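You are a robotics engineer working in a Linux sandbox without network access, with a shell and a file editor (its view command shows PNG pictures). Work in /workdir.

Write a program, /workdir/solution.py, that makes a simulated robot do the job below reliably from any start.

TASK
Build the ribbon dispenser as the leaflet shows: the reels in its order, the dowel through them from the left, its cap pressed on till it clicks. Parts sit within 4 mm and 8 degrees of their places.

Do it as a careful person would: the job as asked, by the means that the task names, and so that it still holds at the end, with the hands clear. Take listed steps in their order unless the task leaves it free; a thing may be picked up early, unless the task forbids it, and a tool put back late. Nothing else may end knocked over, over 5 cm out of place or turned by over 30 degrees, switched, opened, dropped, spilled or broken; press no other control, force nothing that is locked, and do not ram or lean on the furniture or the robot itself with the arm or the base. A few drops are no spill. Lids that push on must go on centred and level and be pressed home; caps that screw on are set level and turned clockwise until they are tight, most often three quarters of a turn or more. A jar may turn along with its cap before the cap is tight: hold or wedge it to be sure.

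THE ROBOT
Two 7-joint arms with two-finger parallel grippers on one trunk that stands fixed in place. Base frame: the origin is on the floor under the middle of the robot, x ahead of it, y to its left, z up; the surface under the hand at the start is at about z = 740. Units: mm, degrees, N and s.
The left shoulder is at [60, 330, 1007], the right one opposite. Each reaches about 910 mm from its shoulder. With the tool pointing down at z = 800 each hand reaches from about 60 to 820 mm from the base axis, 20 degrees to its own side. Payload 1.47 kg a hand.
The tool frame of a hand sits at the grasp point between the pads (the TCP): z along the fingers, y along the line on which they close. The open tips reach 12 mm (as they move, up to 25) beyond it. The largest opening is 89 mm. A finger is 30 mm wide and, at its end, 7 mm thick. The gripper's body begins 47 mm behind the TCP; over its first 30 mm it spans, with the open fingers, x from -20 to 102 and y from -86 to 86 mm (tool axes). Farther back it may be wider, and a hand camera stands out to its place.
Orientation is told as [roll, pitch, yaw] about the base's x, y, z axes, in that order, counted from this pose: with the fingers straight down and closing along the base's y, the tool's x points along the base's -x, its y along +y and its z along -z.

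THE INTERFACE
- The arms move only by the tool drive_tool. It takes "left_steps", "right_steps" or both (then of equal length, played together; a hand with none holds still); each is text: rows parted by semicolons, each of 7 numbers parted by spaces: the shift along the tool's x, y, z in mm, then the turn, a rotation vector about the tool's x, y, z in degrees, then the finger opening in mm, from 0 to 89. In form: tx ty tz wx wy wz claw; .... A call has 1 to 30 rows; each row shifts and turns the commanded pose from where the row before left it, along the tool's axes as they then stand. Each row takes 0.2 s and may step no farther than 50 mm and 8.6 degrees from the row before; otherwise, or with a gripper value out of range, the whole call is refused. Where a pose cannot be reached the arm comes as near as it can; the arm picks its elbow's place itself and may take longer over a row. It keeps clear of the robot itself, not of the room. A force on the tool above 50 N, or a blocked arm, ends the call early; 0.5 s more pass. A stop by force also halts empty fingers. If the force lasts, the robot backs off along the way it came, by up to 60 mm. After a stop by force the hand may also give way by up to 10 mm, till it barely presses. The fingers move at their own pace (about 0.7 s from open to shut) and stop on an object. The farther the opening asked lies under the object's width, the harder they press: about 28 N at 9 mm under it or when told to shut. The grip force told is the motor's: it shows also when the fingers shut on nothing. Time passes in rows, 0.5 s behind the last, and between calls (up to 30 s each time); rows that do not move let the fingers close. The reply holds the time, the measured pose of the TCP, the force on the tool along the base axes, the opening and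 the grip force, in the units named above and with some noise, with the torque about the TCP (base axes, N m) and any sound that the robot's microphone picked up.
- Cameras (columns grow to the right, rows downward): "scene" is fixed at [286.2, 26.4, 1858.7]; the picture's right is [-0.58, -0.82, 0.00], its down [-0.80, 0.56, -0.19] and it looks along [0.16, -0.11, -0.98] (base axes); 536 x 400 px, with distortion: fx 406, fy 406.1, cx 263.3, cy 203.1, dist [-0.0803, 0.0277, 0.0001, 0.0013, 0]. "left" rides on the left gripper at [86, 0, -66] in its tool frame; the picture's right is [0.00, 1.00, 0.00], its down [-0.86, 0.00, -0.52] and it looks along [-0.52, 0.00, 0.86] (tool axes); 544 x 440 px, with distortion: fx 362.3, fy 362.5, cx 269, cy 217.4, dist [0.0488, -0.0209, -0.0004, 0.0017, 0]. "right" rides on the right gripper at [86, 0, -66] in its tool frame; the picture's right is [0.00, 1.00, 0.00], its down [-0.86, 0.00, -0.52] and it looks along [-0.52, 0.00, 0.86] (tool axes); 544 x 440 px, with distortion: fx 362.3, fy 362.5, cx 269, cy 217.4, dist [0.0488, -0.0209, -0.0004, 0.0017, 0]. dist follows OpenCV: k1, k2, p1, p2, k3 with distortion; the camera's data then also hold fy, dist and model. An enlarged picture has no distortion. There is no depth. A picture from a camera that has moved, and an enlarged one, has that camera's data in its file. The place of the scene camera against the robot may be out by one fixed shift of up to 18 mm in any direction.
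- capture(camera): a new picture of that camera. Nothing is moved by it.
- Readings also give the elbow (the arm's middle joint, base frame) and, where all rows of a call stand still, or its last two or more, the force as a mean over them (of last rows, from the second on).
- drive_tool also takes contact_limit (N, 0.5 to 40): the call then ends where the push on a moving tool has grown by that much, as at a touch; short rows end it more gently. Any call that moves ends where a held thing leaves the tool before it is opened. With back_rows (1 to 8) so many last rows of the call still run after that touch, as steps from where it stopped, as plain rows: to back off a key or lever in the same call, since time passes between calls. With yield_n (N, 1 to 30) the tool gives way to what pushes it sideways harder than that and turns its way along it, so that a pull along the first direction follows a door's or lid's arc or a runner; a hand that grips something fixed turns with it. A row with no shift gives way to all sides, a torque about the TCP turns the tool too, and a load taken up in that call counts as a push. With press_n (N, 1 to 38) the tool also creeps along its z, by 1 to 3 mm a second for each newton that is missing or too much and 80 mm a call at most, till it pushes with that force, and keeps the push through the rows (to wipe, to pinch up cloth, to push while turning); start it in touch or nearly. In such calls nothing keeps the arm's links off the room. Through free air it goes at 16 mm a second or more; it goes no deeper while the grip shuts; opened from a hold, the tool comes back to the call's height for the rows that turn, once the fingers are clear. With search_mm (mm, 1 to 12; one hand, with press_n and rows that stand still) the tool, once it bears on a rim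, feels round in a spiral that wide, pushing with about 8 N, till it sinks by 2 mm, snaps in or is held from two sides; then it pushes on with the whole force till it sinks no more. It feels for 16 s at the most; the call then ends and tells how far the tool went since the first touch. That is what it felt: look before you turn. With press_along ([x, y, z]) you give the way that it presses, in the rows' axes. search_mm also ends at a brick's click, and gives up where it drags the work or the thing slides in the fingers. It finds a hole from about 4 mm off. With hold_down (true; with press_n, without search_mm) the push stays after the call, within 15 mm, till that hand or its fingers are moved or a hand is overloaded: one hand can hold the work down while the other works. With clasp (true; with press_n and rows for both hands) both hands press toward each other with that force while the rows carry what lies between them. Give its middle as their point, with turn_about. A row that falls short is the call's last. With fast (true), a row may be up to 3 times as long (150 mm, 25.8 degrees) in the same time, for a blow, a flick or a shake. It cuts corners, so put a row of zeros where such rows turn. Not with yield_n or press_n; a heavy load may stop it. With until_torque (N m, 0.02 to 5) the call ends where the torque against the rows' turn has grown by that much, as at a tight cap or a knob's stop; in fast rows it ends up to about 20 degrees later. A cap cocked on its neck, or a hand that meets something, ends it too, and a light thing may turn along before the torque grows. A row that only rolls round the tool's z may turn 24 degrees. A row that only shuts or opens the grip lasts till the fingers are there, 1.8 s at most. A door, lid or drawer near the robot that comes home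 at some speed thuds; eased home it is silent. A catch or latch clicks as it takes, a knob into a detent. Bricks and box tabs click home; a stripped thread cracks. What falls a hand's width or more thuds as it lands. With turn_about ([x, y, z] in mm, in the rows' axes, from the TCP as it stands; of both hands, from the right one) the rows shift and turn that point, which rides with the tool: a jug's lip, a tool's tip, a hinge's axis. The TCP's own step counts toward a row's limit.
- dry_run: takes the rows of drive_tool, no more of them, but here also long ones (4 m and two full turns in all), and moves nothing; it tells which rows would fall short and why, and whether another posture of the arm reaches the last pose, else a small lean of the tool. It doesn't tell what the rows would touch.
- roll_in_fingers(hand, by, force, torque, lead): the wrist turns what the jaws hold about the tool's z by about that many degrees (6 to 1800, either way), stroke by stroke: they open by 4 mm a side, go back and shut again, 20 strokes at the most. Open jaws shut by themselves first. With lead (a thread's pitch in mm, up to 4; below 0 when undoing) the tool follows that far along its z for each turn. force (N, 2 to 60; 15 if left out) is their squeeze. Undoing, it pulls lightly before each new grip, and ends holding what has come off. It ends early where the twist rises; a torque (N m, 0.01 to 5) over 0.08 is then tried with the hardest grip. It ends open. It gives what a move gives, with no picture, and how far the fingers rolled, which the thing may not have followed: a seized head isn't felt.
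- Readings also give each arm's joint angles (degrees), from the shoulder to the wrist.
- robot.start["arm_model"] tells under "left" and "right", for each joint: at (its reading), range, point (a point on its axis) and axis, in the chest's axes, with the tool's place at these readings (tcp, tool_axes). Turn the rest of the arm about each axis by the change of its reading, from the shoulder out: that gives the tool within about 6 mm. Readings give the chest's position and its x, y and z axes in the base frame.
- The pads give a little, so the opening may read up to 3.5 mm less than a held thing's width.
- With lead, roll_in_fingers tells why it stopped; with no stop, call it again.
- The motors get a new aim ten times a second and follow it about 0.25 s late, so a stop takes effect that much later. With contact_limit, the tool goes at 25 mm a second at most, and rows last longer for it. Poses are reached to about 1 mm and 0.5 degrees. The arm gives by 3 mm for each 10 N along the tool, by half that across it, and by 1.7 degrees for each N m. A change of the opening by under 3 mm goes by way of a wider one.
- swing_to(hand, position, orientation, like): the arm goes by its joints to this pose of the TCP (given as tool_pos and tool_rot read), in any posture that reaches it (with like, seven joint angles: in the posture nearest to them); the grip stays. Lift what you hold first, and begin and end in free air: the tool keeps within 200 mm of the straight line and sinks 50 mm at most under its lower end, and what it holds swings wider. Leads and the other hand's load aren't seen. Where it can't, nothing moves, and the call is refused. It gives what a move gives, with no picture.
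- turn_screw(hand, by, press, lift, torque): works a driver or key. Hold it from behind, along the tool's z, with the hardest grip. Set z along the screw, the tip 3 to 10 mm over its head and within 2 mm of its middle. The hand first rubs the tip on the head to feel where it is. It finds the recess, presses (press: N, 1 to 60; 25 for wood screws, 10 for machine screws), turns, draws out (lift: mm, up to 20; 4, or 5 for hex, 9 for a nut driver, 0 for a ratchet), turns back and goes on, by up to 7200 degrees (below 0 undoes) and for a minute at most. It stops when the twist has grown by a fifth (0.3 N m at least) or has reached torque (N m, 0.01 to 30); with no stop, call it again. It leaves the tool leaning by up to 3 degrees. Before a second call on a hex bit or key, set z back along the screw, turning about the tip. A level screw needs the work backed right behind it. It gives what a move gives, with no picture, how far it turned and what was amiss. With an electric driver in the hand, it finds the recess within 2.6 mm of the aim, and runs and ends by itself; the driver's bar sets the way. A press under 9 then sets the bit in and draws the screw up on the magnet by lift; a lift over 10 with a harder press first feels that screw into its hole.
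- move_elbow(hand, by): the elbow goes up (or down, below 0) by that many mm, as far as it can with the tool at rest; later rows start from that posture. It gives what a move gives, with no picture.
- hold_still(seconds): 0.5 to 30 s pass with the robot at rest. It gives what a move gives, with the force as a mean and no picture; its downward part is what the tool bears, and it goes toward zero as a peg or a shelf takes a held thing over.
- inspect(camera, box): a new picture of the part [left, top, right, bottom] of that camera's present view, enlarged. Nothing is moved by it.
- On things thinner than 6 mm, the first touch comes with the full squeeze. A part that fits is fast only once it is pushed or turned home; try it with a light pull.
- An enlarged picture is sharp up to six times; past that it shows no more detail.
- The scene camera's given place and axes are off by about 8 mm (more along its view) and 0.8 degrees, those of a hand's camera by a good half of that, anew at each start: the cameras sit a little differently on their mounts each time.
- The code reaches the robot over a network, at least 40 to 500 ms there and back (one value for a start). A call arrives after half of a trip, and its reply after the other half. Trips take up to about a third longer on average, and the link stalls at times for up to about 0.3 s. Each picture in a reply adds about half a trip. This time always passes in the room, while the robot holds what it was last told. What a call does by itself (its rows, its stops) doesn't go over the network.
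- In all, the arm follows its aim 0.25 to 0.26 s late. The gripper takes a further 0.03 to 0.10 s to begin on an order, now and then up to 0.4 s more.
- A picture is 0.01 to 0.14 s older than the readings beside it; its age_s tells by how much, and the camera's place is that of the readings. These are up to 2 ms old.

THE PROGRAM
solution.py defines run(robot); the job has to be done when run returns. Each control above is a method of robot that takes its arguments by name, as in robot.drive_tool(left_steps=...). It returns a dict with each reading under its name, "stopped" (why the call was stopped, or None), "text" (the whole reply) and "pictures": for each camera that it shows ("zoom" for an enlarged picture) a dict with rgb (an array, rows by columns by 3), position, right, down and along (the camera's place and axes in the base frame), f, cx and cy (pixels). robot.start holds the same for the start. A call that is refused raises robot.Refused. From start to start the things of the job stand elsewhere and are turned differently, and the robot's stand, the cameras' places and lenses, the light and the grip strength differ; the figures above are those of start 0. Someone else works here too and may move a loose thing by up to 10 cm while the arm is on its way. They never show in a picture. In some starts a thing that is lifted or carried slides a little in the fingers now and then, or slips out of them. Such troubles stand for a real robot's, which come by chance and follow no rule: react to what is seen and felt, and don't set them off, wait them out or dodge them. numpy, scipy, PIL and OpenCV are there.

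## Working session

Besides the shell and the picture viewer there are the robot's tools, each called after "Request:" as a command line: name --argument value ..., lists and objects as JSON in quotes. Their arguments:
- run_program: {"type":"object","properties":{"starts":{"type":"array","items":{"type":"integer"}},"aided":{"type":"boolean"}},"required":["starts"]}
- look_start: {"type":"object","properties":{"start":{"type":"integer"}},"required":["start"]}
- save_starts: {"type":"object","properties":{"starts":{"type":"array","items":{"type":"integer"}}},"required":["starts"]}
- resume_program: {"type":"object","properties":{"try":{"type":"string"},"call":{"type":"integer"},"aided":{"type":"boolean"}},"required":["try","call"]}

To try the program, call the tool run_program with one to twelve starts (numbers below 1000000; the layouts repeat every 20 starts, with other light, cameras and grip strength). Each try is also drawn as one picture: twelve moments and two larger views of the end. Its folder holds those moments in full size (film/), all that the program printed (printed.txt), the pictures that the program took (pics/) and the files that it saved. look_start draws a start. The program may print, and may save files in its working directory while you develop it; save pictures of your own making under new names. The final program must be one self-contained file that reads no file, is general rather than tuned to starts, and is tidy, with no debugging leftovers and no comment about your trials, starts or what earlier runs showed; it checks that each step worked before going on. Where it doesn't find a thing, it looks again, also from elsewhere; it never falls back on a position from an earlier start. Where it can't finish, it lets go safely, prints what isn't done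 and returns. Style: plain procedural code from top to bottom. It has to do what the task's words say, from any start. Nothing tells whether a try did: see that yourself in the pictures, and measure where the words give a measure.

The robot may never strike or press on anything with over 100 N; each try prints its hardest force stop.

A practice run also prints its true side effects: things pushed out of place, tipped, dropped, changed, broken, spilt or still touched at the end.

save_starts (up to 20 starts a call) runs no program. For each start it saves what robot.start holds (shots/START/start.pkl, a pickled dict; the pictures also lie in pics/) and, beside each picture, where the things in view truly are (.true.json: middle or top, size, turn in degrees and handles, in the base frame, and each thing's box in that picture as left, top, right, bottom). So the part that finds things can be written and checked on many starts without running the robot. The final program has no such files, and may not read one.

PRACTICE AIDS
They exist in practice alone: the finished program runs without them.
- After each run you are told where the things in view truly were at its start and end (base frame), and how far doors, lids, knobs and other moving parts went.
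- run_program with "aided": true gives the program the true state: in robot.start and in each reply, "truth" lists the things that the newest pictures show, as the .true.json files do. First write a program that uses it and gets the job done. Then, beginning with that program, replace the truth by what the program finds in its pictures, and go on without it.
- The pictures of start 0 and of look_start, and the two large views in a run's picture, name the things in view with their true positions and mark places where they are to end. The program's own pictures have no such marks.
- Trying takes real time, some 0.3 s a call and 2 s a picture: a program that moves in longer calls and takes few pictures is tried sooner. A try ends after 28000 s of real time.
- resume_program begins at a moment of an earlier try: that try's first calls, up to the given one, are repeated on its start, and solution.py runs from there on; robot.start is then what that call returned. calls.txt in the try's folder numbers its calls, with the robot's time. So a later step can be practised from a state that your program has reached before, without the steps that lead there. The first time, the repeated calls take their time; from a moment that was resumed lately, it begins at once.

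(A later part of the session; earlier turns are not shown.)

```bash
cd /workdir; cat src/a_head.py src/b_arm.py src/c_cam.py
```

```text
"""Builds the ribbon dispenser: seven reels, the dowel from the left, its cap, the guide bar.

Poses are 4 x 4 matrices in mm. The stand's frame has its origin under its middle, x toward the
right (pink) end and y toward the back. Every other part has its origin in its middle and x along
its axis; for the dowel and the cap x points the way that is to the right once they are fitted.
"""
import cv2
import numpy as np
from scipy.optimize import least_squares
from scipy.spatial.transform import Rotation

REELS = ["red", "orange", "yellow", "green", "blue", "purple", "pink"]  # leaflet order, left to right
SIDE = {"left": 1, "right": -1}
OTHER = {"left": "right", "right": "left"}
BOARD_Z = 748.0
GRID = 20.0  # pitch of the lines on the project board
TRAVEL_Z = BOARD_Z + 160
FINGERS_DOWN = np.diag([-1.0, 1.0, -1.0, 1.0])

WALL_IN, WALL_OUT, WALL_TOP, HALF_DEPTH = 81.0, 91.0, 52.0, 43.0
SLOT_PITCH, AXLE_Y, HOLE_Z, NOTCH_Y = 23.5, 7.0, 35.0, -32.0
REEL_RADIUS = 27.5
REEL_HOLD = 41.5  # from the TCP to the middle of a reel that is held by its faces
PLACES = {**{reel: (SLOT_PITCH * (number - 3), 7.5, 33.5) for number, reel in enumerate(REELS)},
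          "dowel": (-3, AXLE_Y, 33), "cap": (103, AXLE_Y, 33), "bar": (0, NOTCH_Y, 45)}  # in the stand's frame

state = {}


class Failed(Exception):
    """A step that went wrong."""


# ---------------------------------------------------------------- geometry

def frame(xyz=(0, 0, 0), yaw=0.0, pitch=0.0, roll=0.0):
    pose = np.eye(4)
    pose[:3, :3] = Rotation.from_euler("xyz", [roll, pitch, yaw], degrees=True).as_matrix()
    pose[:3, 3] = xyz
    return pose


def nudge(step):
    """The pose for a shift and a rotation vector in degrees."""
    pose = np.eye(4)
    pose[:3, :3] = cv2.Rodrigues(np.radians(np.array(step[3:], float)))[0]
    pose[:3, 3] = step[:3]
    return pose


def between(a, b):
    """Shift and rotation vector that lead from pose a to pose b, in a's axes."""
    step = np.linalg.inv(a) @ b
    return np.r_[step[:3, 3], Rotation.from_matrix(step[:3, :3]).as_rotvec(degrees=True)]


def carry(pose, points):
    return np.asarray(points, float) @ pose[:3, :3].T + pose[:3, 3]


def heading(pose):
    return np.degrees(np.arctan2(pose[1, 0], pose[0, 0]))


def wrap(angle, period=360.0):
    return (angle + period / 2) % period - period / 2


def raised(pose, by):
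    return frame((0, 0, by)) @ pose


def backed(pose, by):
    """The tool pose drawn back along the fingers."""
    return pose @ frame((0, 0, -by))


def levelled(pose):
    """The same place and x axis, with the y axis level."""
    return frame(pose[:3, 3], heading(pose), -tilt(pose))


def tool_at(xyz, yaw, pitch=0.0):
    """Fingers down. At yaw 180 the camera is on the far side; pitch turns its view toward plumb."""
    return frame(xyz, yaw, pitch) @ FINGERS_DOWN


def tilt(pose):
    """The slope of the x axis in degrees."""
    return np.degrees(np.arcsin(np.clip(pose[2, 0], -1, 1)))


def tip_reach(gap):
    """How far the finger tips stand out beyond the TCP."""
    return np.interp(gap, [0, 10, 24, 40, 56, 72, 89], [23.5, 24, 24, 23, 20.7, 17, 11.3])


def box(xs, ys, zs):
    return np.array([[x, y, z] for x in xs for y in ys for z in zs], float)


def turned(*rings):
    """Corner points of a body that is round about x, from its (x, radius) rings."""
    angles = np.linspace(0, 2 * np.pi, 48, endpoint=False)
    return np.array([[x, r * np.cos(a), r * np.sin(a)] for x, r in rings for a in angles])


# ---------------------------------------------------------------- arms

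def note(reply):
    state["reading"] = reply
    return reply


def tool(hand):
    roll, pitch, yaw = state["reading"][hand + "_tool_rot"]
    return frame(state["reading"][hand + "_tool_pos"], yaw, pitch, roll) @ FINGERS_DOWN


def opening(hand):
    return state["reading"][hand + "_finger_gap"]


def forward(hand, joints):
    """Tool pose at these joint angles, with a point on each joint's axis and the axes."""
    arm = state["arms"][hand]
    pose, points, axes = frame(state["chest"]), [], []
    for point, axis, turn in zip(np.array(arm["point"]), np.array(arm["axis"]), joints - np.array(arm["at"])):
        points.append(carry(pose, point))
        axes.append(pose[:3, :3] @ axis)
        joint = nudge(np.r_[0, 0, 0, axis * turn])
        joint[:3, 3] = point - joint[:3, :3] @ point
        pose = pose @ joint
    end = frame(arm["tcp"])
    end[:3, :3] = np.array(arm["tool_axes"]).T
    return pose @ end, np.array(points), np.array(axes)


def bearing(hand, xyz):
    """Direction from the shoulder to a point, in degrees."""
    shoulder = state["chest"] + state["arms"][hand]["point"][0]
    return np.degrees(np.arctan2(xyz[1] - shoulder[1], xyz[0] - shoulder[0]))


def posture(hand, goal):
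    """Joint angles with the elbow up for this tool pose, or None if it isn't well within reach."""
    joints = np.array([-SIDE[hand] * bearing(hand, goal[:3, 3]), 10, 0, 100, 0, 85, 0.0])
    joints[6] = between(forward(hand, joints)[0], goal)[5] * np.sign(forward(hand, joints)[2][6, 2]) * -1
    for _ in range(40):
        pose, points, axes = forward(hand, joints)
        step = between(pose, goal)
        miss = np.r_[pose[:3, :3] @ step[:3], 300 * pose[:3, :3] @ np.radians(step[3:])]
        if np.linalg.norm(miss) < 1:
            low, high = np.array(state["arms"][hand]["range"]).T
            free = np.minimum(joints - low, high - joints) > (15, 15, 15, 6, 15, 15, 15)
            return joints if free.all() and joints[3] > 42 and points[5, 0] > 150 else None
        jacobian = np.vstack([np.cross(axes, pose[:3, 3] - points).T, 300 * axes.T])
        jacobian[:, 2] = 0
        change = jacobian.T @ np.linalg.solve(jacobian @ jacobian.T + 100 * np.eye(6), miss)
        joints += np.degrees(change * min(1, 0.3 / np.abs(change).max()))
    return None


def holds(hand, width):
    return -4.5 < opening(hand) - width < 2


def carried(hand):
    return tool(hand) @ state["load"][hand]["seat"]


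def drive(hand, steps, **options):
    """Plays the steps with the present grip order. Tells whether a touch that was watched for ended them."""
    rows = [" ".join(f"{v:.3f}" for v in (*step, state["grip"][hand])) for step in steps]
    for first in range(0, len(rows), 30):
        reply = note(state["robot"].drive_tool(**{hand + "_steps": "; ".join(rows[first:first + 30])}, **options))
        log(hand, reply)  # DEBUG
        load = state["load"].get(hand)
        if load and not holds(hand, load["width"]):
            lost = carried(hand)
            state["seen"][load["name"]] = frame((*lost[:2, 3], BOARD_Z + 20 * (load["name"] != "stand")), heading(lost))
            del state["load"][hand]
            raise Failed(f"the {load['name']} slipped out of the fingers")
        if reply["stopped"] and "contact_limit" not in options:
            raise Failed(f"the {hand} arm was stopped: {reply['stopped']}")
        if reply["stopped"]:
            return True
    return False


def move(hand, *goals, pace=40.0, **options):
    """Straight lines through the goals, at most pace mm a row, and a moment to settle."""
    pose, steps = tool(hand), []
    for goal in goals:
        whole = between(pose, goal)
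        count = int(np.ceil(max(np.linalg.norm(whole[:3]) / pace, np.linalg.norm(whole[3:]) / 8, 0.1)))
        marks = [pose @ nudge(whole * k / count) for k in range(count + 1)]
        steps += [between(a, b) for a, b in zip(marks, marks[1:])]
        pose = goal
    return drive(hand, steps + [np.zeros(6)] * (1 if len(steps) < 2 else 3), **options)


def settle(hand, goal):
    """Trims out what the arm misses the goal by."""
    for _ in range(3):
        miss = between(tool(hand), goal)
        if np.linalg.norm(miss[:3]) < 0.7 and np.linalg.norm(miss[3:]) < 0.45:
            return
        move(hand, goal)
    if np.linalg.norm(between(tool(hand), goal)) > 4:
        raise Failed(f"the {hand} arm falls short of its goal")


def grip(hand, gap):
    state["grip"][hand] = gap
    drive(hand, [np.zeros(6)] * 2)


def rise(hand, height):
    if tool(hand)[2, 3] < height - 5:
        move(hand, raised(tool(hand), height - tool(hand)[2, 3]), pace=20)


def swing(hand, goal):
    """Goes by the joints, high above the work, to a posture with the elbow up. Tells whether it could."""
    joints = posture(hand, goal)
    if joints is None:
        return False
    rise(hand, TRAVEL_Z)
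    angles = Rotation.from_matrix((goal @ FINGERS_DOWN)[:3, :3]).as_euler("xyz", degrees=True)
    try:
        note(state["robot"].swing_to(hand=hand, position=goal[:3, 3].tolist(), orientation=angles.tolist(),
                                     like=joints.tolist()))
    except state["robot"].Refused as refusal:  # DEBUG
        dprint("REFUSED", refusal)  # DEBUG
        return False  # DEBUG
    except state["robot"].Refused:
        return False
    dprint("   swing")  # DEBUG
    log(hand, state["reading"])  # DEBUG
    return True


def lift_elbow(hand):
    """The elbow drifts out and down as the tool turns; this brings it back, clear of the table and the wall."""
    best = posture(hand, tool(hand))
    if best is not None:
        drift = forward(hand, np.array(state["reading"][hand + "_joint angles"]))[1][3] - forward(hand, best)[1][3]
        if np.linalg.norm(drift) > 85 and drift[2] < -5:
            note(state["robot"].move_elbow(hand=hand, by=float(15 - drift[2])))
            dprint("   elbow", round(drift[2]))  # DEBUG
            log(hand, state["reading"])  # DEBUG


def follow(hand, path, pace=40.0):
    """Goes through the poses in stretches, minding the elbow between them."""
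    for first in range(0, len(path), 3):
        lift_elbow(hand)
        move(hand, *path[first:first + 3], pace=pace)


def wrist_yaw(hand, pose):
    """The tool's yaw, counted so that it runs through the last joint's range without a jump."""
    middle = 180 + bearing(hand, pose[:3, 3])
    return middle + wrap(np.degrees(np.arctan2(-pose[0, 1], pose[1, 1])) - middle)


def travel(hand, goal, height=TRAVEL_Z):
    """Up, across and down to the goal. An empty hand swings over; a load goes straight, as the wrist has room."""
    start = tool(hand)
    distance, turn = np.linalg.norm(goal[:2, 3] - start[:2, 3]), np.linalg.norm(between(start, goal)[3:])
    far = (distance > 130 or turn > 40) and hand not in state["load"]
    if (far and swing(hand, raised(goal, max(0, TRAVEL_Z - goal[2, 3])))) or (distance < 10 and turn < 10):
        move(hand, goal)
        return
    a, b = (raised(pose, max(0, height - pose[2, 3])) for pose in (start, goal))
    yaw_a, yaw_b = wrist_yaw(hand, a), wrist_yaw(hand, b)
    lean_a, lean_b = frame(yaw=-yaw_a) @ a, frame(yaw=-yaw_b) @ b
    path = []
    for part in np.linspace(0, 1, 2 + int(abs(yaw_b - yaw_a) // 15)):
        pose = frame(yaw=yaw_a + part * (yaw_b - yaw_a)) @ lean_a @ nudge(part * between(lean_a, lean_b))
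        pose[:3, 3] = a[:3, 3] + part * (b[:3, 3] - a[:3, 3])
        path.append(pose)
    follow(hand, path + [goal])


def park(hand):
    rest = tool_at((380, 430 * SIDE[hand], 1000), 180)
    if np.linalg.norm(between(tool(hand), rest)) > 20:
        travel(hand, rest)

# ---------------------------------------------------------------- cameras

def project(view, points):
    image = carry(np.linalg.inv(view["pose"]), points) @ view["lens"].T
    return image[..., :2] / np.maximum(image[..., 2:], 1)


def on_level(view, pixels, z):
    """Where the rays through these pixels meet the level z."""
    pixels = np.asarray(pixels, float)
    rays = np.concatenate([pixels, np.ones(pixels.shape[:-1] + (1,))], -1)
    rays = rays @ np.linalg.inv(view["lens"]).T @ view["pose"][:3, :3].T
    eye = view["pose"][:3, 3]
    return eye + rays * (z - eye[2]) / np.minimum(rays[..., 2:], -0.05)


def sample(image, pixels):
    pixels = pixels.astype(np.float32)
    return cv2.remap(image, pixels[..., 0], pixels[..., 1], cv2.INTER_LINEAR, borderMode=cv2.BORDER_REPLICATE)


def hide(view, solids):
    """Marks the part of the view that these convex bodies cover."""
    for corners in solids:
        hull = cv2.convexHull(project(view, corners).round().astype(np.int32))
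        cv2.fillConvexPoly(view["hidden"], hull, 1)


def finger_solids(hand):
    half, tip = opening(hand) / 2, tip_reach(opening(hand))
    solids = []
    for side in (-1, 1):
        solids.append(box((-17, 17), (side * (half - 1), side * (half + 8)), (tip - 50, tip + 1.5)))
        solids.append(box((-14, 14), (side * half, side * (half + 15)), (tip - 40, tip - 11)))
        solids.append(box((-16, 16), (side * half, side * (half + 32)), (-50, tip - 39)))
    return [carry(tool(hand), solid) for solid in solids]


def picture(hand):
    """A view from the hand's camera, free of distortion, with the fingers marked as hidden."""
    shot = state["robot"].capture(camera=hand)
    state["truth"] = shot.get("truth")  # DEBUG
    shot = shot["pictures"][hand]
    lens = np.array([[shot["f"], 0, shot["cx"]], [0, shot.get("fy", shot["f"]), shot["cy"]], [0, 0, 1]])
    distortion = np.array(shot.get("dist", [0, 0, 0, 0]), float)
    given = frame(shot["position"])
    given[:3, :3] = Rotation.from_matrix(np.array([shot["right"], shot["down"], shot["along"]]).T).as_matrix()
    hidden = cv2.undistort(np.full(shot["rgb"].shape[:2], 255, np.uint8), lens, distortion) < 255
    view = {"rgb": cv2.undistort(shot["rgb"], lens, distortion).astype(np.float32), "lens": lens,
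            "given": given, "pose": given @ state["mount"].get(hand, np.eye(4)), "hidden": hidden.astype(np.uint8),
            "colours": []}
    hide(view, finger_solids(hand))
    keep(hand, view)  # DEBUG
    return view


def viewpoint(target, yaw, pitch, distance):
    """The tool pose that shows the target a little above the middle of the picture, clear of the fingers."""
    angle = np.radians(21.2)
    in_tool = np.array([86 - distance * np.sin(angle), 0, -66 + distance * np.cos(angle)])
    pose = tool_at((0, 0, 0), yaw, pitch)
    pose[:3, 3] = target - pose[:3, :3] @ in_tool
    return pose


def grid_points(view):
    """Pixels on the board's thin bright lines, and for each the base axis that crosses its line."""
    smooth = cv2.GaussianBlur(np.log(view["rgb"].mean(2) + 5), (0, 0), 1.3)
    gy, gx = np.gradient(smooth)
    gxy, gxx = np.gradient(gx)
    gyy = np.gradient(gy, axis=0)
    bend = (gxx + gyy) / 2 - np.hypot((gxx - gyy) / 2, gxy)
    angle = np.arctan2(2 * gxy, gxx - gyy) / 2
    across = np.dstack([-np.sin(angle), np.cos(angle)])
    offset = across * (-(gx * across[..., 0] + gy * across[..., 1]) / np.minimum(bend, -1e-6))[..., None]
    calm = cv2.morphologyEx(smooth, cv2.MORPH_GRADIENT, np.ones((11, 11))) < 0.25
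    crest = (bend < -0.002) & (np.abs(offset).max(2) <= 0.5) & calm & (view["hidden"] == 0)
    pixels = np.argwhere(crest)[:, ::-1] + offset[crest]
    points = on_level(view, pixels, BOARD_Z)
    along = np.abs(on_level(view, pixels + across[crest][:, ::-1] * (1, -1), BOARD_Z) - points)[:, :2]
    good = (along.min(1) < 0.2 * along.max(1)) & (np.linalg.norm(points - view["pose"][:3, 3], axis=1) < 340)
    stride = max(1, good.sum() // 1500)
    return pixels[good][::stride], along.argmin(1)[good][::stride]


def fit_mount(views):
    """The camera's true seat on the hand: the one that makes all views show one square grid.

    Returns it with the grid's heading and the smallest share of a view's line points that fit."""
    lines = [grid_points(view) for view in views]
    if min(len(axes) for _, axes in lines) < 100:
        return np.eye(4), 0.0, 0.0

    def places(seat, yaw):
        spots = [on_level(dict(view, pose=view["given"] @ nudge(seat)), pixels, BOARD_Z)
                 for view, (pixels, _) in zip(views, lines)]
        return [carry(frame(yaw=-yaw), spot - views[0]["given"][:3, 3])[np.arange(len(spot)), axes]
                for spot, (_, axes) in zip(spots, lines)]

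    def phases(seat, yaw):
        return np.array([[np.exp(2j * np.pi * place[axes == k] / GRID).sum() for k in (0, 1)]
                         for place, (_, axes) in zip(places(seat, yaw), lines)])

    def misses(values):
        return [wrap(place - values[7 + axes], GRID) for place, (_, axes) in zip(places(values[:6], values[6]), lines)]

    yaw = max(np.arange(-10, 10.1, 1), key=lambda angle: np.abs(phases(np.zeros(6), angle)).sum())
    seats = [np.r_[x, y, z, 0, 0, 0] for x in range(-8, 9, 2) for y in range(-8, 9, 2) for z in (-6, 0, 6)]
    seat = max(seats, key=lambda trial: np.abs(phases(trial, yaw).sum(0)).sum())
    values = np.r_[seat, yaw, np.angle(phases(seat, yaw).sum(0)) * GRID / (2 * np.pi)]
    for scale in (2.0, 0.3):
        values = least_squares(lambda v: np.concatenate(misses(v)), values, loss="cauchy", f_scale=scale).x
    return nudge(values[:6]), values[6], min((np.abs(miss) < 0.7).mean() for miss in misses(values))
```

```bash
cd /workdir; cat src/d_find.py src/e_look.py
```

```text
# ---------------------------------------------------------------- finding things

def stand_lines():
    lines = [((-75, y, 16), (75, y, 16)) for y in (-22.5, -15.5, 29.5, 36.5)]
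    for side in (-1, 1):
        corners = [(WALL_IN, -42), (WALL_IN, NOTCH_Y - 5.5), (86.5, NOTCH_Y - 5.5), (86.5, NOTCH_Y + 5.5),
                   (WALL_IN, NOTCH_Y + 5.5), (WALL_IN, 42)]
        lines += [((side * a[0], a[1], WALL_TOP), (side * b[0], b[1], WALL_TOP)) for a, b in zip(corners, corners[1:])]
    return np.array(lines, float)


# For each thing: its convex solids, further edges, and marks near its ends that must show its colour.
DEPTH = (-HALF_DEPTH, HALF_DEPTH)
HEAD = turned((-109, 10), (-107, 12), (-91, 12), (-89, 10))
THINGS = {
    "stand": {"solids": [box((-WALL_OUT, -WALL_IN), DEPTH, (0, WALL_TOP)), box((WALL_IN, WALL_OUT), DEPTH, (0, WALL_TOP)),
                         box((-WALL_IN, WALL_IN), DEPTH, (0, 8))], "lines": stand_lines()},
    "dowel": {"solids": [HEAD, turned((-89, 5), (104, 5), (109, 2.5))], "marks": [(-99, -8, 0), (-99, 8, 0), (100, 0, 0)]},
    "dowel head": {"solids": [HEAD]},
    "cap": {"solids": [turned((-11, 10), (-9, 12), (9, 12), (11, 10))]},
    "bar": {"solids": [np.vstack([box(*((np.eye(3)[k] + (85, 4, 4))[:, None] * (-1, 1))) for k in range(3)])],
            "marks": [(-80, 0, 4), (80, 0, 4)]},
    "bar top": {"solids": [box((-85.7, 85.7), (-4.7, 4.7), (4, 4.7))], "marks": [(-80, 0, 4), (80, 0, 4)]},
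    **{reel: {"solids": [turned((x - 0.75, REEL_RADIUS), (x + 0.75, REEL_RADIUS)) for x in (-8.25, 8.25)]
              + [turned((-7.5, 25.4), (7.5, 25.4))]} for reel in REELS},
}
# Hue, the hue's spread and the least saturation.
COLOURS = {"stand": (0, 1e4, 0.2), "dowel": (35, 22, 0.25), "dowel head": (35, 22, 0.25), "cap": (337, 14, 0.2),
           "bar": (130, 35, 0.105), "bar top": (130, 35, 0.105),
           "red": (0, 9, 0.42), "orange": (27, 11, 0.56), "yellow": (54, 12, 0.42), "green": (124, 30, 0.29),
           "blue": (216, 22, 0.3), "purple": (275, 22, 0.25), "pink": (336, 16, 0.17)}


def ramp(values, middle, width):
    return np.clip((values - middle) / width + 0.5, 0, 1)


def board_pixels(view):
    rows, columns = view["hidden"].shape
    points = on_level(view, np.dstack(np.meshgrid(range(columns), range(rows))), BOARD_Z)
    return (np.abs(carry(np.linalg.inv(state["board"]), points)[..., :2]) < (167, 382)).all(2)


def likeness(view, name):
    """How much each pixel has the thing's colour, with the board taken as neutral grey."""
    if not view["colours"]:
        board = board_pixels(view)
        smooth = cv2.GaussianBlur(view["rgb"], (0, 0), 0.8)
        pixels = smooth[board & (view["hidden"] == 0)] if board.mean() > 0.1 else smooth.reshape(-1, 3)
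        tint = np.ptp(pixels, axis=1) / (pixels.max(1) + 1)
        grey = np.median(pixels[tint <= np.median(tint)], axis=0)
        for image in (smooth, smooth * (1 + 0.22 * ramp(smooth, 246, 10))):  # a clipped channel may really be brighter
            view["colours"].append(cv2.cvtColor(image / grey, cv2.COLOR_RGB2HSV))
    hue, saturation, value = np.moveaxis(view["colours"], 3, 0)
    middle, spread, least = COLOURS[name]
    like = ramp(-np.abs(wrap(hue - middle)), -spread, 0.5 * spread) * ramp(saturation, least, 0.1) * ramp(value, 0.4, 0.2)
    like = like.max(0)
    if name.startswith("bar"):  # its pale green burns out to white in strong light
        like = np.maximum(like, 0.7 * ramp(view["rgb"].min(2), 238, 10) * board_pixels(view))
    return like.astype(np.float32)


def solids_at(name, pose):
    return [carry(pose, solid) for solid in THINGS[name]["solids"]]


def in_sight(view, points):
    pixels = project(view, points)
    inside = (np.abs(pixels / view["hidden"].shape[::-1] - 0.5) < 0.49).all(1)
    return inside & (sample(view["hidden"], pixels[None].round())[0] == 0)


def outline(view, name, pose):
    """Points along the thing's visible edges, their outward normals in the view, and the share in view."""
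    solids = solids_at(name, pose)
    hulls = [cv2.convexHull(project(view, solid).astype(np.float32), returnPoints=False)[:, 0] for solid in solids]
    chains = [solid[np.r_[hull, hull[0]]] for solid, hull in zip(solids, hulls)]
    chains += [carry(pose, line) for line in THINGS[name].get("lines", [])]
    corners = [project(view, chain) for chain in chains]
    spans = [np.linalg.norm(np.diff(corner, axis=0), axis=1) + 1e-9 for corner in corners]
    outward = [np.diff(corner, axis=0)[:, ::-1] * (1, -1) / span[:, None] for corner, span in zip(corners, spans)]
    points, normals = [], []
    for number, (chain, lengths) in enumerate(zip(chains, spans)):
        ends = np.cumsum(lengths)
        at = np.arange(min(1.5, ends[-1] / 2), ends[-1], max(3.0, ends[-1] / 400))
        side = np.searchsorted(ends, at)
        found = chain[side + 1] + (chain[side] - chain[side + 1]) * ((ends[side] - at) / lengths[side])[:, None]
        outer = np.ones(len(at), bool)
        for other in range(len(solids)):
            if other != number and number < len(solids):
                outer &= ((project(view, found)[:, None] - corners[other][:-1]) * outward[other]).sum(2).max(1) > 0.5
        points.append(found[outer])
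        normals.append(outward[number][side][outer])
    points, normals = np.concatenate(points), np.concatenate(normals)
    seen = in_sight(view, points)
    return points[seen], normals[seen], seen.mean()


def nearest_edges(view, like, pixels, normals, reach):
    """Distance along each normal to the best edge, and how clear it is (0 to 1).

    With a likeness map that is where the thing's colour ends; without, any change of colour."""
    offsets = np.arange(-reach - 1, reach + 1.1, 0.5)
    spots = pixels[:, None] + offsets[:, None] * normals[:, None]
    along = normals[:, None, ::-1] * (1, -1)
    profile = sum(sample(view["rgb"] if like is None else like, spots + k * along) for k in (-1, 0, 1)) / 3
    if like is None:
        slope = np.linalg.norm(profile[:, 4:] - profile[:, :-4], axis=2) / (profile.mean((1, 2))[:, None] + 20) / 0.2
    else:
        slope = np.maximum(profile[:, :-4] - profile[:, 4:], 0) / 0.4
    offsets = offsets[2:-2]
    peaks = (slope[:, 1:-1] >= slope[:, :-2]) & (slope[:, 1:-1] > slope[:, 2:])
    merit = peaks * np.sqrt(slope[:, 1:-1]) * np.exp(-(offsets[1:-1] / reach) ** 2)
    row, best = np.arange(len(pixels)), merit.argmax(1) + 1
    before, top, after = slope[row, best - 1], slope[row, best], slope[row, best + 1]
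    fine = np.clip(0.25 * (before - after) / np.minimum(before - 2 * top + after, -1e-6), -0.25, 0.25)
    return offsets[best] + fine, np.minimum(top, 1) * peaks.any(1)


def fit(name, pose, views, slack, axes, reach):
    """Moves the thing's model onto its edges in the views. Returns the pose and a score from 0 to 1.

    slack is how far it may be off along and about the axes, reach how many pixels the edges may be off."""
    likes = [None if name == "stand" else likeness(view, name) for view in views]
    slack, total, score = np.array(slack, float), np.zeros(6), 0.0
    enough = 0.26 if name in ("stand", "dowel", "bar") and state["fitted"] else 0.5  # of the outline, to be in sight
    for span in (reach, reach, 0.7 * reach, 0.5 * reach, 6, 4, 2.5, 2.5, 2.5):
        pivot = axes.copy()
        pivot[:3, 3] = pose[:3, 3]
        trials = [pivot @ nudge(0.01 * unit) @ np.linalg.inv(pivot) for unit in np.eye(6)]
        slopes, gaps, weights, shares = [], [], [], []
        for view, like in zip(views, likes):
            points, normals, share = outline(view, name, pose)
            shares.append(share)
            if len(points) > 8:
                pixels = project(view, points)
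                gap, weight = nearest_edges(view, like if span > 3 else None, pixels, normals, span)
                slopes.append(np.array([((project(view, carry(t, points)) - pixels) * normals).sum(1) for t in trials]).T)
                gaps.append(gap)
                weights.append(weight)
        if not gaps:
            return pose, 0.0
        slope, gap, weight = np.concatenate(slopes) * slack / 0.01, np.concatenate(gaps), np.concatenate(weights)
        score = (weight * (np.abs(gap) < 1.5)).mean() * min(1, max(shares) / enough)
        step = np.zeros(6)
        for scale in (span, span / 2, span / 4):
            trust = weight / (1 + ((gap - slope @ step) / scale) ** 2) ** 2 / 4
            step = np.linalg.solve(slope.T @ (slope * trust[:, None]) + np.eye(6), slope.T @ (trust * gap) - total)
        total += step
        pose = pivot @ nudge(step * slack) @ np.linalg.inv(pivot) @ pose
    if name != "stand":
        score *= min(1, max(filled(view, like, name, pose) for view, like in zip(views, likes)) / 0.45)
    return pose, score


def filled(view, like, name, pose):
    """How much more of the thing's colour lies inside its outline, and at its marks, than just outside."""
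    body = {**view, "hidden": np.zeros_like(view["hidden"])}
    hide(body, solids_at(name, pose))
    inside = (body["hidden"] > 0) & (view["hidden"] == 0)
    around = (cv2.dilate(body["hidden"], np.ones((13, 13))) > cv2.dilate(body["hidden"], np.ones((5, 5))))
    if not inside.any() or not around.any():
        return 0.0
    shares = [like[inside].mean()]
    if "marks" in THINGS[name]:
        marks = carry(pose, THINGS[name]["marks"])
        shares += list(sample(cv2.dilate(like, np.ones((3, 3))), project(view, marks)[None])[0][in_sight(view, marks)])
    return min(shares) - like[around].mean()


def candidates(view, name, size, height, count):
    """The spots at this height where a rectangle of this size has most of the thing's colour, as poses."""
    scale = 2.0
    across, ahead = np.meshgrid(np.arange(-470, 470, scale), np.arange(-260, 350, scale))
    points = carry(state["board"], np.dstack([ahead, across, np.full(ahead.shape, height)]))
    like = likeness(view, name) * (view["hidden"] == 0)
    like[[0, -1]] = like[:, [0, -1]] = 0
    over_table = carry(np.linalg.inv(state["board"]), on_level(view, project(view, points), BOARD_Z))[..., 0] > -185
    plan = sample(like, project(view, points)) * over_table
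    radius = np.hypot(*size) / 2 + 10
    across, ahead = np.meshgrid(*[np.arange(-(radius // scale), radius // scale + 1) * scale] * 2)
    yaws = np.arange(0, 180, np.clip(500 / size[0], 3, 15))
    scores = []
    for yaw in np.radians(yaws):
        beyond = np.maximum(np.abs(ahead * np.cos(yaw) + across * np.sin(yaw)) - size[0] / 2,
                            np.abs(across * np.cos(yaw) - ahead * np.sin(yaw)) - size[1] / 2)
        inside, around = ramp(-beyond, 0, scale), (beyond > 2) & (beyond < 10)
        scores.append(cv2.filter2D(plan, -1, inside / inside.sum() - 0.8 * around / around.sum()))
    best, turn = np.max(scores, 0), np.argmax(scores, 0)
    poses = []
    while len(poses) < count and best.max() > 0.2:
        spot = np.unravel_index(best.argmax(), best.shape)
        poses.append(frame(points[spot], heading(state["board"]) + yaws[turn[spot]]))
        best[np.linalg.norm(points - points[spot], axis=2) < 15] = 0
    return poses


def poses_near(name, view, anyhow):
    """Ways in which the thing may lie in this view, to start fits from: as it was laid out, or anyhow."""
    if name == "stand":
        return [spot @ frame((x, 0, -14), yaw) for spot in candidates(view, name, (168, 88), 24 if anyhow else 14, 3)
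                for yaw in (0, 180) for x in (0, -7, 7)]
    size, height, yaws = {"dowel": ((218, 12), 15, (0, 180)), "bar": ((172, 10), 10, (0,)),
                          "cap": ((24, 24), 14, (0, 90))}.get(name, ((30, 55), 31, (0, -40, 40)))
    poses = [spot @ frame(yaw=yaw) for level in ((height, height + 25, height + 50) if anyhow else (height,))
             for spot in candidates(view, name, size, level, 2 if anyhow else 3) for yaw in yaws]
    if anyhow and name == "cap":
        poses += [spot @ frame(pitch=90) for spot in candidates(view, name, size, height, 2)]
    if anyhow and name in REELS:
        for level in (12, 40, 70):
            for spot in candidates(view, name, (50, 50), level, 1):
                poses += [spot @ frame(pitch=90)] + [spot @ frame(yaw=yaw, pitch=48) for yaw in range(0, 360, 60)]
    return poses

# ---------------------------------------------------------------- looking

def find_board():
    """Finds the dark board by the bright table around it."""
    scale = 4.0
    across, ahead = np.meshgrid(np.arange(-800, 800, scale), np.arange(100, 950, scale))
    points = np.dstack([ahead, across, np.full(ahead.shape, BOARD_Z)])
    steps = []
    for x in (470, 380, 540):
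        for hand in SIDE:
            travel(hand, viewpoint((x + 85, 230 * SIDE[hand], BOARD_Z), 180, 31, 470))
            view = picture(hand)
            light = np.where(view["hidden"] > 0, np.nan, np.log(view["rgb"].mean(2) + 5)).astype(np.float32)
            light[[0, -1]] = light[:, [0, -1]] = np.nan
            plan = sample(light, project(view, points))
            steps.append([np.nan_to_num(np.roll(plan, -2, k) - np.roll(plan, 2, k)).clip(-0.5, 0.5) for k in (0, 1)])
        brighter = np.sum(steps, 0).clip(-0.5, 0.5)
        rim = np.array([(u, 0) for u in (-175, 175)])[:, None] + np.linspace((0, -390), (0, 390), 60)
        ends = np.array([(0, v) for v in (-390, 390)])[:, None] + np.linspace((-175, 0), (175, 0), 30)
        best = (0.0, None)
        for yaw in np.arange(-8, 8.1, 1):
            score = 0
            for axis, sides in enumerate((rim, ends)):
                kernel = np.zeros((121, 221), np.float32)
                for sign, side in zip((-1, 1), sides):
                    cells = (side @ frame(yaw=yaw)[:2, :2].T / scale).round().astype(int) + (60, 110)
                    kernel[cells[:, 0], cells[:, 1]] = sign / 90
                score = score + cv2.filter2D(brighter[axis], -1, kernel, borderType=cv2.BORDER_CONSTANT)
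            score = cv2.GaussianBlur(score, (0, 0), 1.5)
            if score.max() > best[0]:
                best = (score.max(), frame(points[np.unravel_index(score.argmax(), score.shape)], yaw))
        dprint("board", round(float(best[0]), 2), show(best[1]))  # DEBUG
        if best[0] > 0.35:
            state["board"] = best[1]
            return
    raise Failed("the project board was not found")


def calibrate(hand):
    park(OTHER[hand])
    for x, y in ((-30, 60), (-50, 160), (-20, 230)):
        target = carry(state["board"], (x, y * SIDE[hand], 0))
        views = []
        for turn, pitch, distance in ((-70, 10, 230), (0, 20, 260), (55, 0, 200)):
            travel(hand, viewpoint(target, 180 + turn * SIDE[hand], pitch, distance))
            views.append(picture(hand))
        mount, yaw, share = fit_mount(views)
        dprint("mount", hand, between(np.eye(4), mount).round(2), round(yaw, 2), round(share, 2))  # DEBUG
        if share > 0.5:
            state["mount"][hand] = mount
            state["board"] = frame(state["board"][:3, 3], yaw)
            return
    raise Failed(f"the {hand} camera could not be calibrated on the board's grid")


def near_hand(xyz):
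    return "left" if xyz[1] > np.clip(state["board"][1, 3], -60, 60) else "right"


def first_in_reach(hand, poses):
    for pose in poses:
        if posture(hand, pose) is not None:
            return pose
    raise Failed(f"a pose is out of the {hand} arm's reach")


def yaws_across(hand, pose):
    """The two tool yaws that put the fingers on a thing's two ends, the handier one first."""
    middle = 180 + bearing(hand, pose[:3, 3]) / 2
    return sorted((heading(pose) - 90, heading(pose) + 90), key=lambda yaw: abs(wrap(yaw - middle)))


def look_at(hand, target, yaws, distance, count):
    """So many views of the target from above, each at another slant."""
    park(OTHER[hand])
    for yaw in (*yaws, 180 + bearing(hand, target)):
        poses = [viewpoint(target, yaw, pitch, distance) for pitch in (20, 0, 38, 52, -18)]
        poses = [pose for pose in poses if posture(hand, pose) is not None][:count]
        if len(poses) == count:
            views = []
            for pose in reversed(poses):
                move(hand, pose) if views else travel(hand, pose)
                views.insert(0, picture(hand))
            return views
    raise Failed(f"the {hand} arm can't reach a place to look from")


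def home(stand, name):
    return stand @ frame(PLACES[name])


def covered(view, stand, name, others):
    """The view with all marked as hidden that these other parts in the stand may cover of this thing."""
    view = {**view, "hidden": view["hidden"].copy()}
    eye = view["pose"][:3, 3]
    for other in set(others) - {name}:
        place = home(stand, other)
        if other in REELS and name in REELS:
            if np.linalg.norm(place[:3, 3] - eye) < np.linalg.norm(home(stand, name)[:3, 3] - eye):
                hide(view, [carry(place, turned((-10.5, 28), (10.5, 28)))])
        elif other in REELS:
            hide(view, [carry(place, turned((-12, 30), (12, 30)))])
        elif other == "bar":
            hide(view, [carry(place, box((-88, 88), (-7, 7), (-6, 7)))])
        elif name == "stand":
            side = -1 if other == "dowel" else 1
            hide(view, [carry(stand @ frame((0, AXLE_Y, HOLE_Z)), turned((side * 100, 14), (side * 115, 14)))])
    if name in ("dowel", "cap") and others:
        hide(view, [carry(stand, box((side * 70, side * 92), DEPTH, (0, WALL_TOP))) for side in (-1, 1)])
    return view


def masked(name, views):
    """The views without the fitted parts that could be taken for this thing."""
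    alike = {"dowel": REELS, "cap": ["pink"], "bar": ["green"]}.get(name, [])
    alike = [other for other in alike if other in state["fitted"]]
    return [covered(view, state["seen"]["stand"], name, alike) if alike else view for view in views]


def notch_contrast(view, stand):
    """How much darker the walls' tops are where this pose has the notches than at the back."""
    spots = box((-84, -83, 83, 84), (NOTCH_Y - 2, NOTCH_Y + 2, -NOTCH_Y - 2, -NOTCH_Y + 2), (WALL_TOP,))
    light = np.log(sample(view["rgb"], project(view, carry(stand, spots))[None])[0].mean(1) + 5)
    return light[spots[:, 1] > 0].mean() - light[spots[:, 1] < 0].mean()


def fit_stand(views, start, level):
    inside = PLACES if "cap" in state["fitted"] else state["fitted"]
    bare = [covered(view, start, "stand", inside) for view in views[:1 if level else 2]]
    pose, score = fit("stand", start, bare, (20, 20, 0, 0, 0, 15) if level else (20, 20, 10, 8, 8, 15), np.eye(4), 12)
    return pose, score * np.clip(0.95 + notch_contrast(views[0], pose), 0.7, 1)


def find(name, views, hint=None):
    """The thing's likeliest pose in these views and a score, which is 0 if it isn't there.

    The hint is tried first, then the ways in which such things are laid out, then any other."""
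    views = masked(name, views)
    slack = (20, 20, 8, 8, 8, 15) if len(views) > 1 else (20, 20, 1, 2, 2, 15)
    best = (None, 0.0)
    for stage in ("hint", "laid out", "anyhow")[hint is None:]:
        anyhow = stage == "anyhow"
        for start in [hint] if stage == "hint" else poses_near(name, views[0], anyhow):
            pose, score = (fit_stand(views, start, not anyhow) if name == "stand"
                           else fit(name, start, views, slack, np.eye(4), 18))
            best = max(best, (pose, score * (0.9 if anyhow else 1)), key=lambda found: found[1])
        if best[1] > 0.8:
            break
    dprint("find", name, stage, round(float(best[1]), 2), show(best[0]))  # DEBUG
    return best[0], best[1] * (best[1] > (0.65 if name == "stand" else 0.55))


def survey():
    """Notes the rough poses of all things that three views over the board show."""
    views = []
    for y in (-230, 0, 230):
        target = carry(state["board"], (30, y, 0))
        views += look_at(near_hand(target), target, [180], 400, 1)
    for name in ("stand", *PLACES):
        pose, score = max((find(name, [view]) for view in views), key=lambda result: result[1])
        if score:
            state["seen"][name] = pose


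def search(name, hand):
    """Looks over the table part by part until the thing is seen clearly; notes its likeliest rough pose."""
    likely = state["seen"].get(name, state["board"])[:3, 3]
    best = (None, 0.0)
    for x, distance in ((30, 390), (200, 330), (-90, 300)):
        targets = carry(state["board"], [(x, y, 0) for y in (0, 230, -230)])
        for target in sorted(targets, key=lambda spot: np.linalg.norm(spot - likely)):
            if best[1] < 0.72 and (hand in (None, near_hand(target)) or abs(target[1] - state["board"][1, 3]) < 50):
                views = look_at(hand or near_hand(target), target, [180], distance, 1)
                best = max(best, find(name, views), key=lambda found: found[1])
    if not best[1]:
        raise Failed(f"the {name} was not found")
    state["seen"][name] = best[0]


def locate(name, hand=None):
    """Takes a close look at the thing from above. Returns the hand that looked, the pose and the views."""
    distance = {"stand": 235, "dowel": 240, "bar": 220}.get(name, 190)
    if name not in state["seen"]:
        search(name, hand)
    for _ in range(5):
        hint = state["seen"][name]
        looker = hand or near_hand(hint[:3, 3])
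        target = hint[:3, 3] + (0, 0, 26 if name == "stand" else 0)
        yaws = [180] if name == "cap" else yaws_across(looker, hint)
        views = look_at(looker, target, yaws, distance, 1 if looker in state["load"] else 2)
        pose, score = find(name, views, hint)
        if not score:
            search(name, hand)
            continue
        state["seen"][name] = pose = pose if name == "stand" else levelled(pose)
        if np.linalg.norm(pose[:3, 3] - hint[:3, 3]) < 20:
            return looker, pose, views
    raise Failed(f"the {name} could not be located")


def at_place(name, pose):
    """Whether a part in this pose is at its place in the stand. The cap draws the dowel the last bit of the way."""
    local = np.linalg.inv(home(state["seen"]["stand"], name)) @ pose
    return ((np.abs(local[:3, 3]) < (9 if name == "dowel" else 4, 4, 3.5)).all()
            and abs(local[0, 0]) > np.cos(np.radians(2 if name == "bar" else 7.5)))


def in_stand(name, views):
    """The part's pose if the views show it at or near its place in the stand, else None."""
    stand = state["seen"]["stand"]
    slack = (3, 3, 3, 0, 3, 3) if name in REELS or name == "bar" else (4, 2, 0, 0, 0, 0)
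    views = [covered(view, stand, name, state["fitted"]) for view in views]
    pose, score = fit({"dowel": "dowel head", "bar": "bar top"}.get(name, name), home(stand, name), views, slack, stand, 14)
    dprint("seated", name, round(float(score), 2), between(home(stand, name), pose).round(1))  # DEBUG
    if score < 0.5:
        return None
    state["seen"][name] = pose
    return pose


def seated(name, views):
    pose = in_stand(name, views)
    return pose is not None and at_place(name, pose)


def clutter(views, grasp, gap):
    """The share of the open fingers' footprints where the views show something other than the bare board."""
    sides = [side * (gap / 2 + out) for side in (-1, 1) for out in (0, 5, 10)]
    spots = carry(grasp, box((-16, -8, 0, 8, 16), sides, (tip_reach(gap) - 5,)))
    _, saturation, value = np.concatenate([sample(view["colours"][0], project(view, spots)[None])[0] for view in views]).T
    return ((saturation > 0.12) | (value > 1.6)).mean()


def shows_hole(view, cap):
    """Whether the cap's face that is turned to the camera has the hole. The closed face is smoothly shaded."""
    x = 11 * np.sign(between(cap, view["pose"])[0])
    face = turned(*[(x, radius) for radius in (1.5, 3, 4.5, 6, 7.5)])
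    light = np.log(sample(view["rgb"], project(view, carry(cap, face))[None])[0].sum(1) + 5)
    uneven = np.std(light - face @ np.linalg.lstsq(face, light, rcond=None)[0])
    dprint("hole", round(float(uneven), 3))  # DEBUG
    return uneven > 0.15
```

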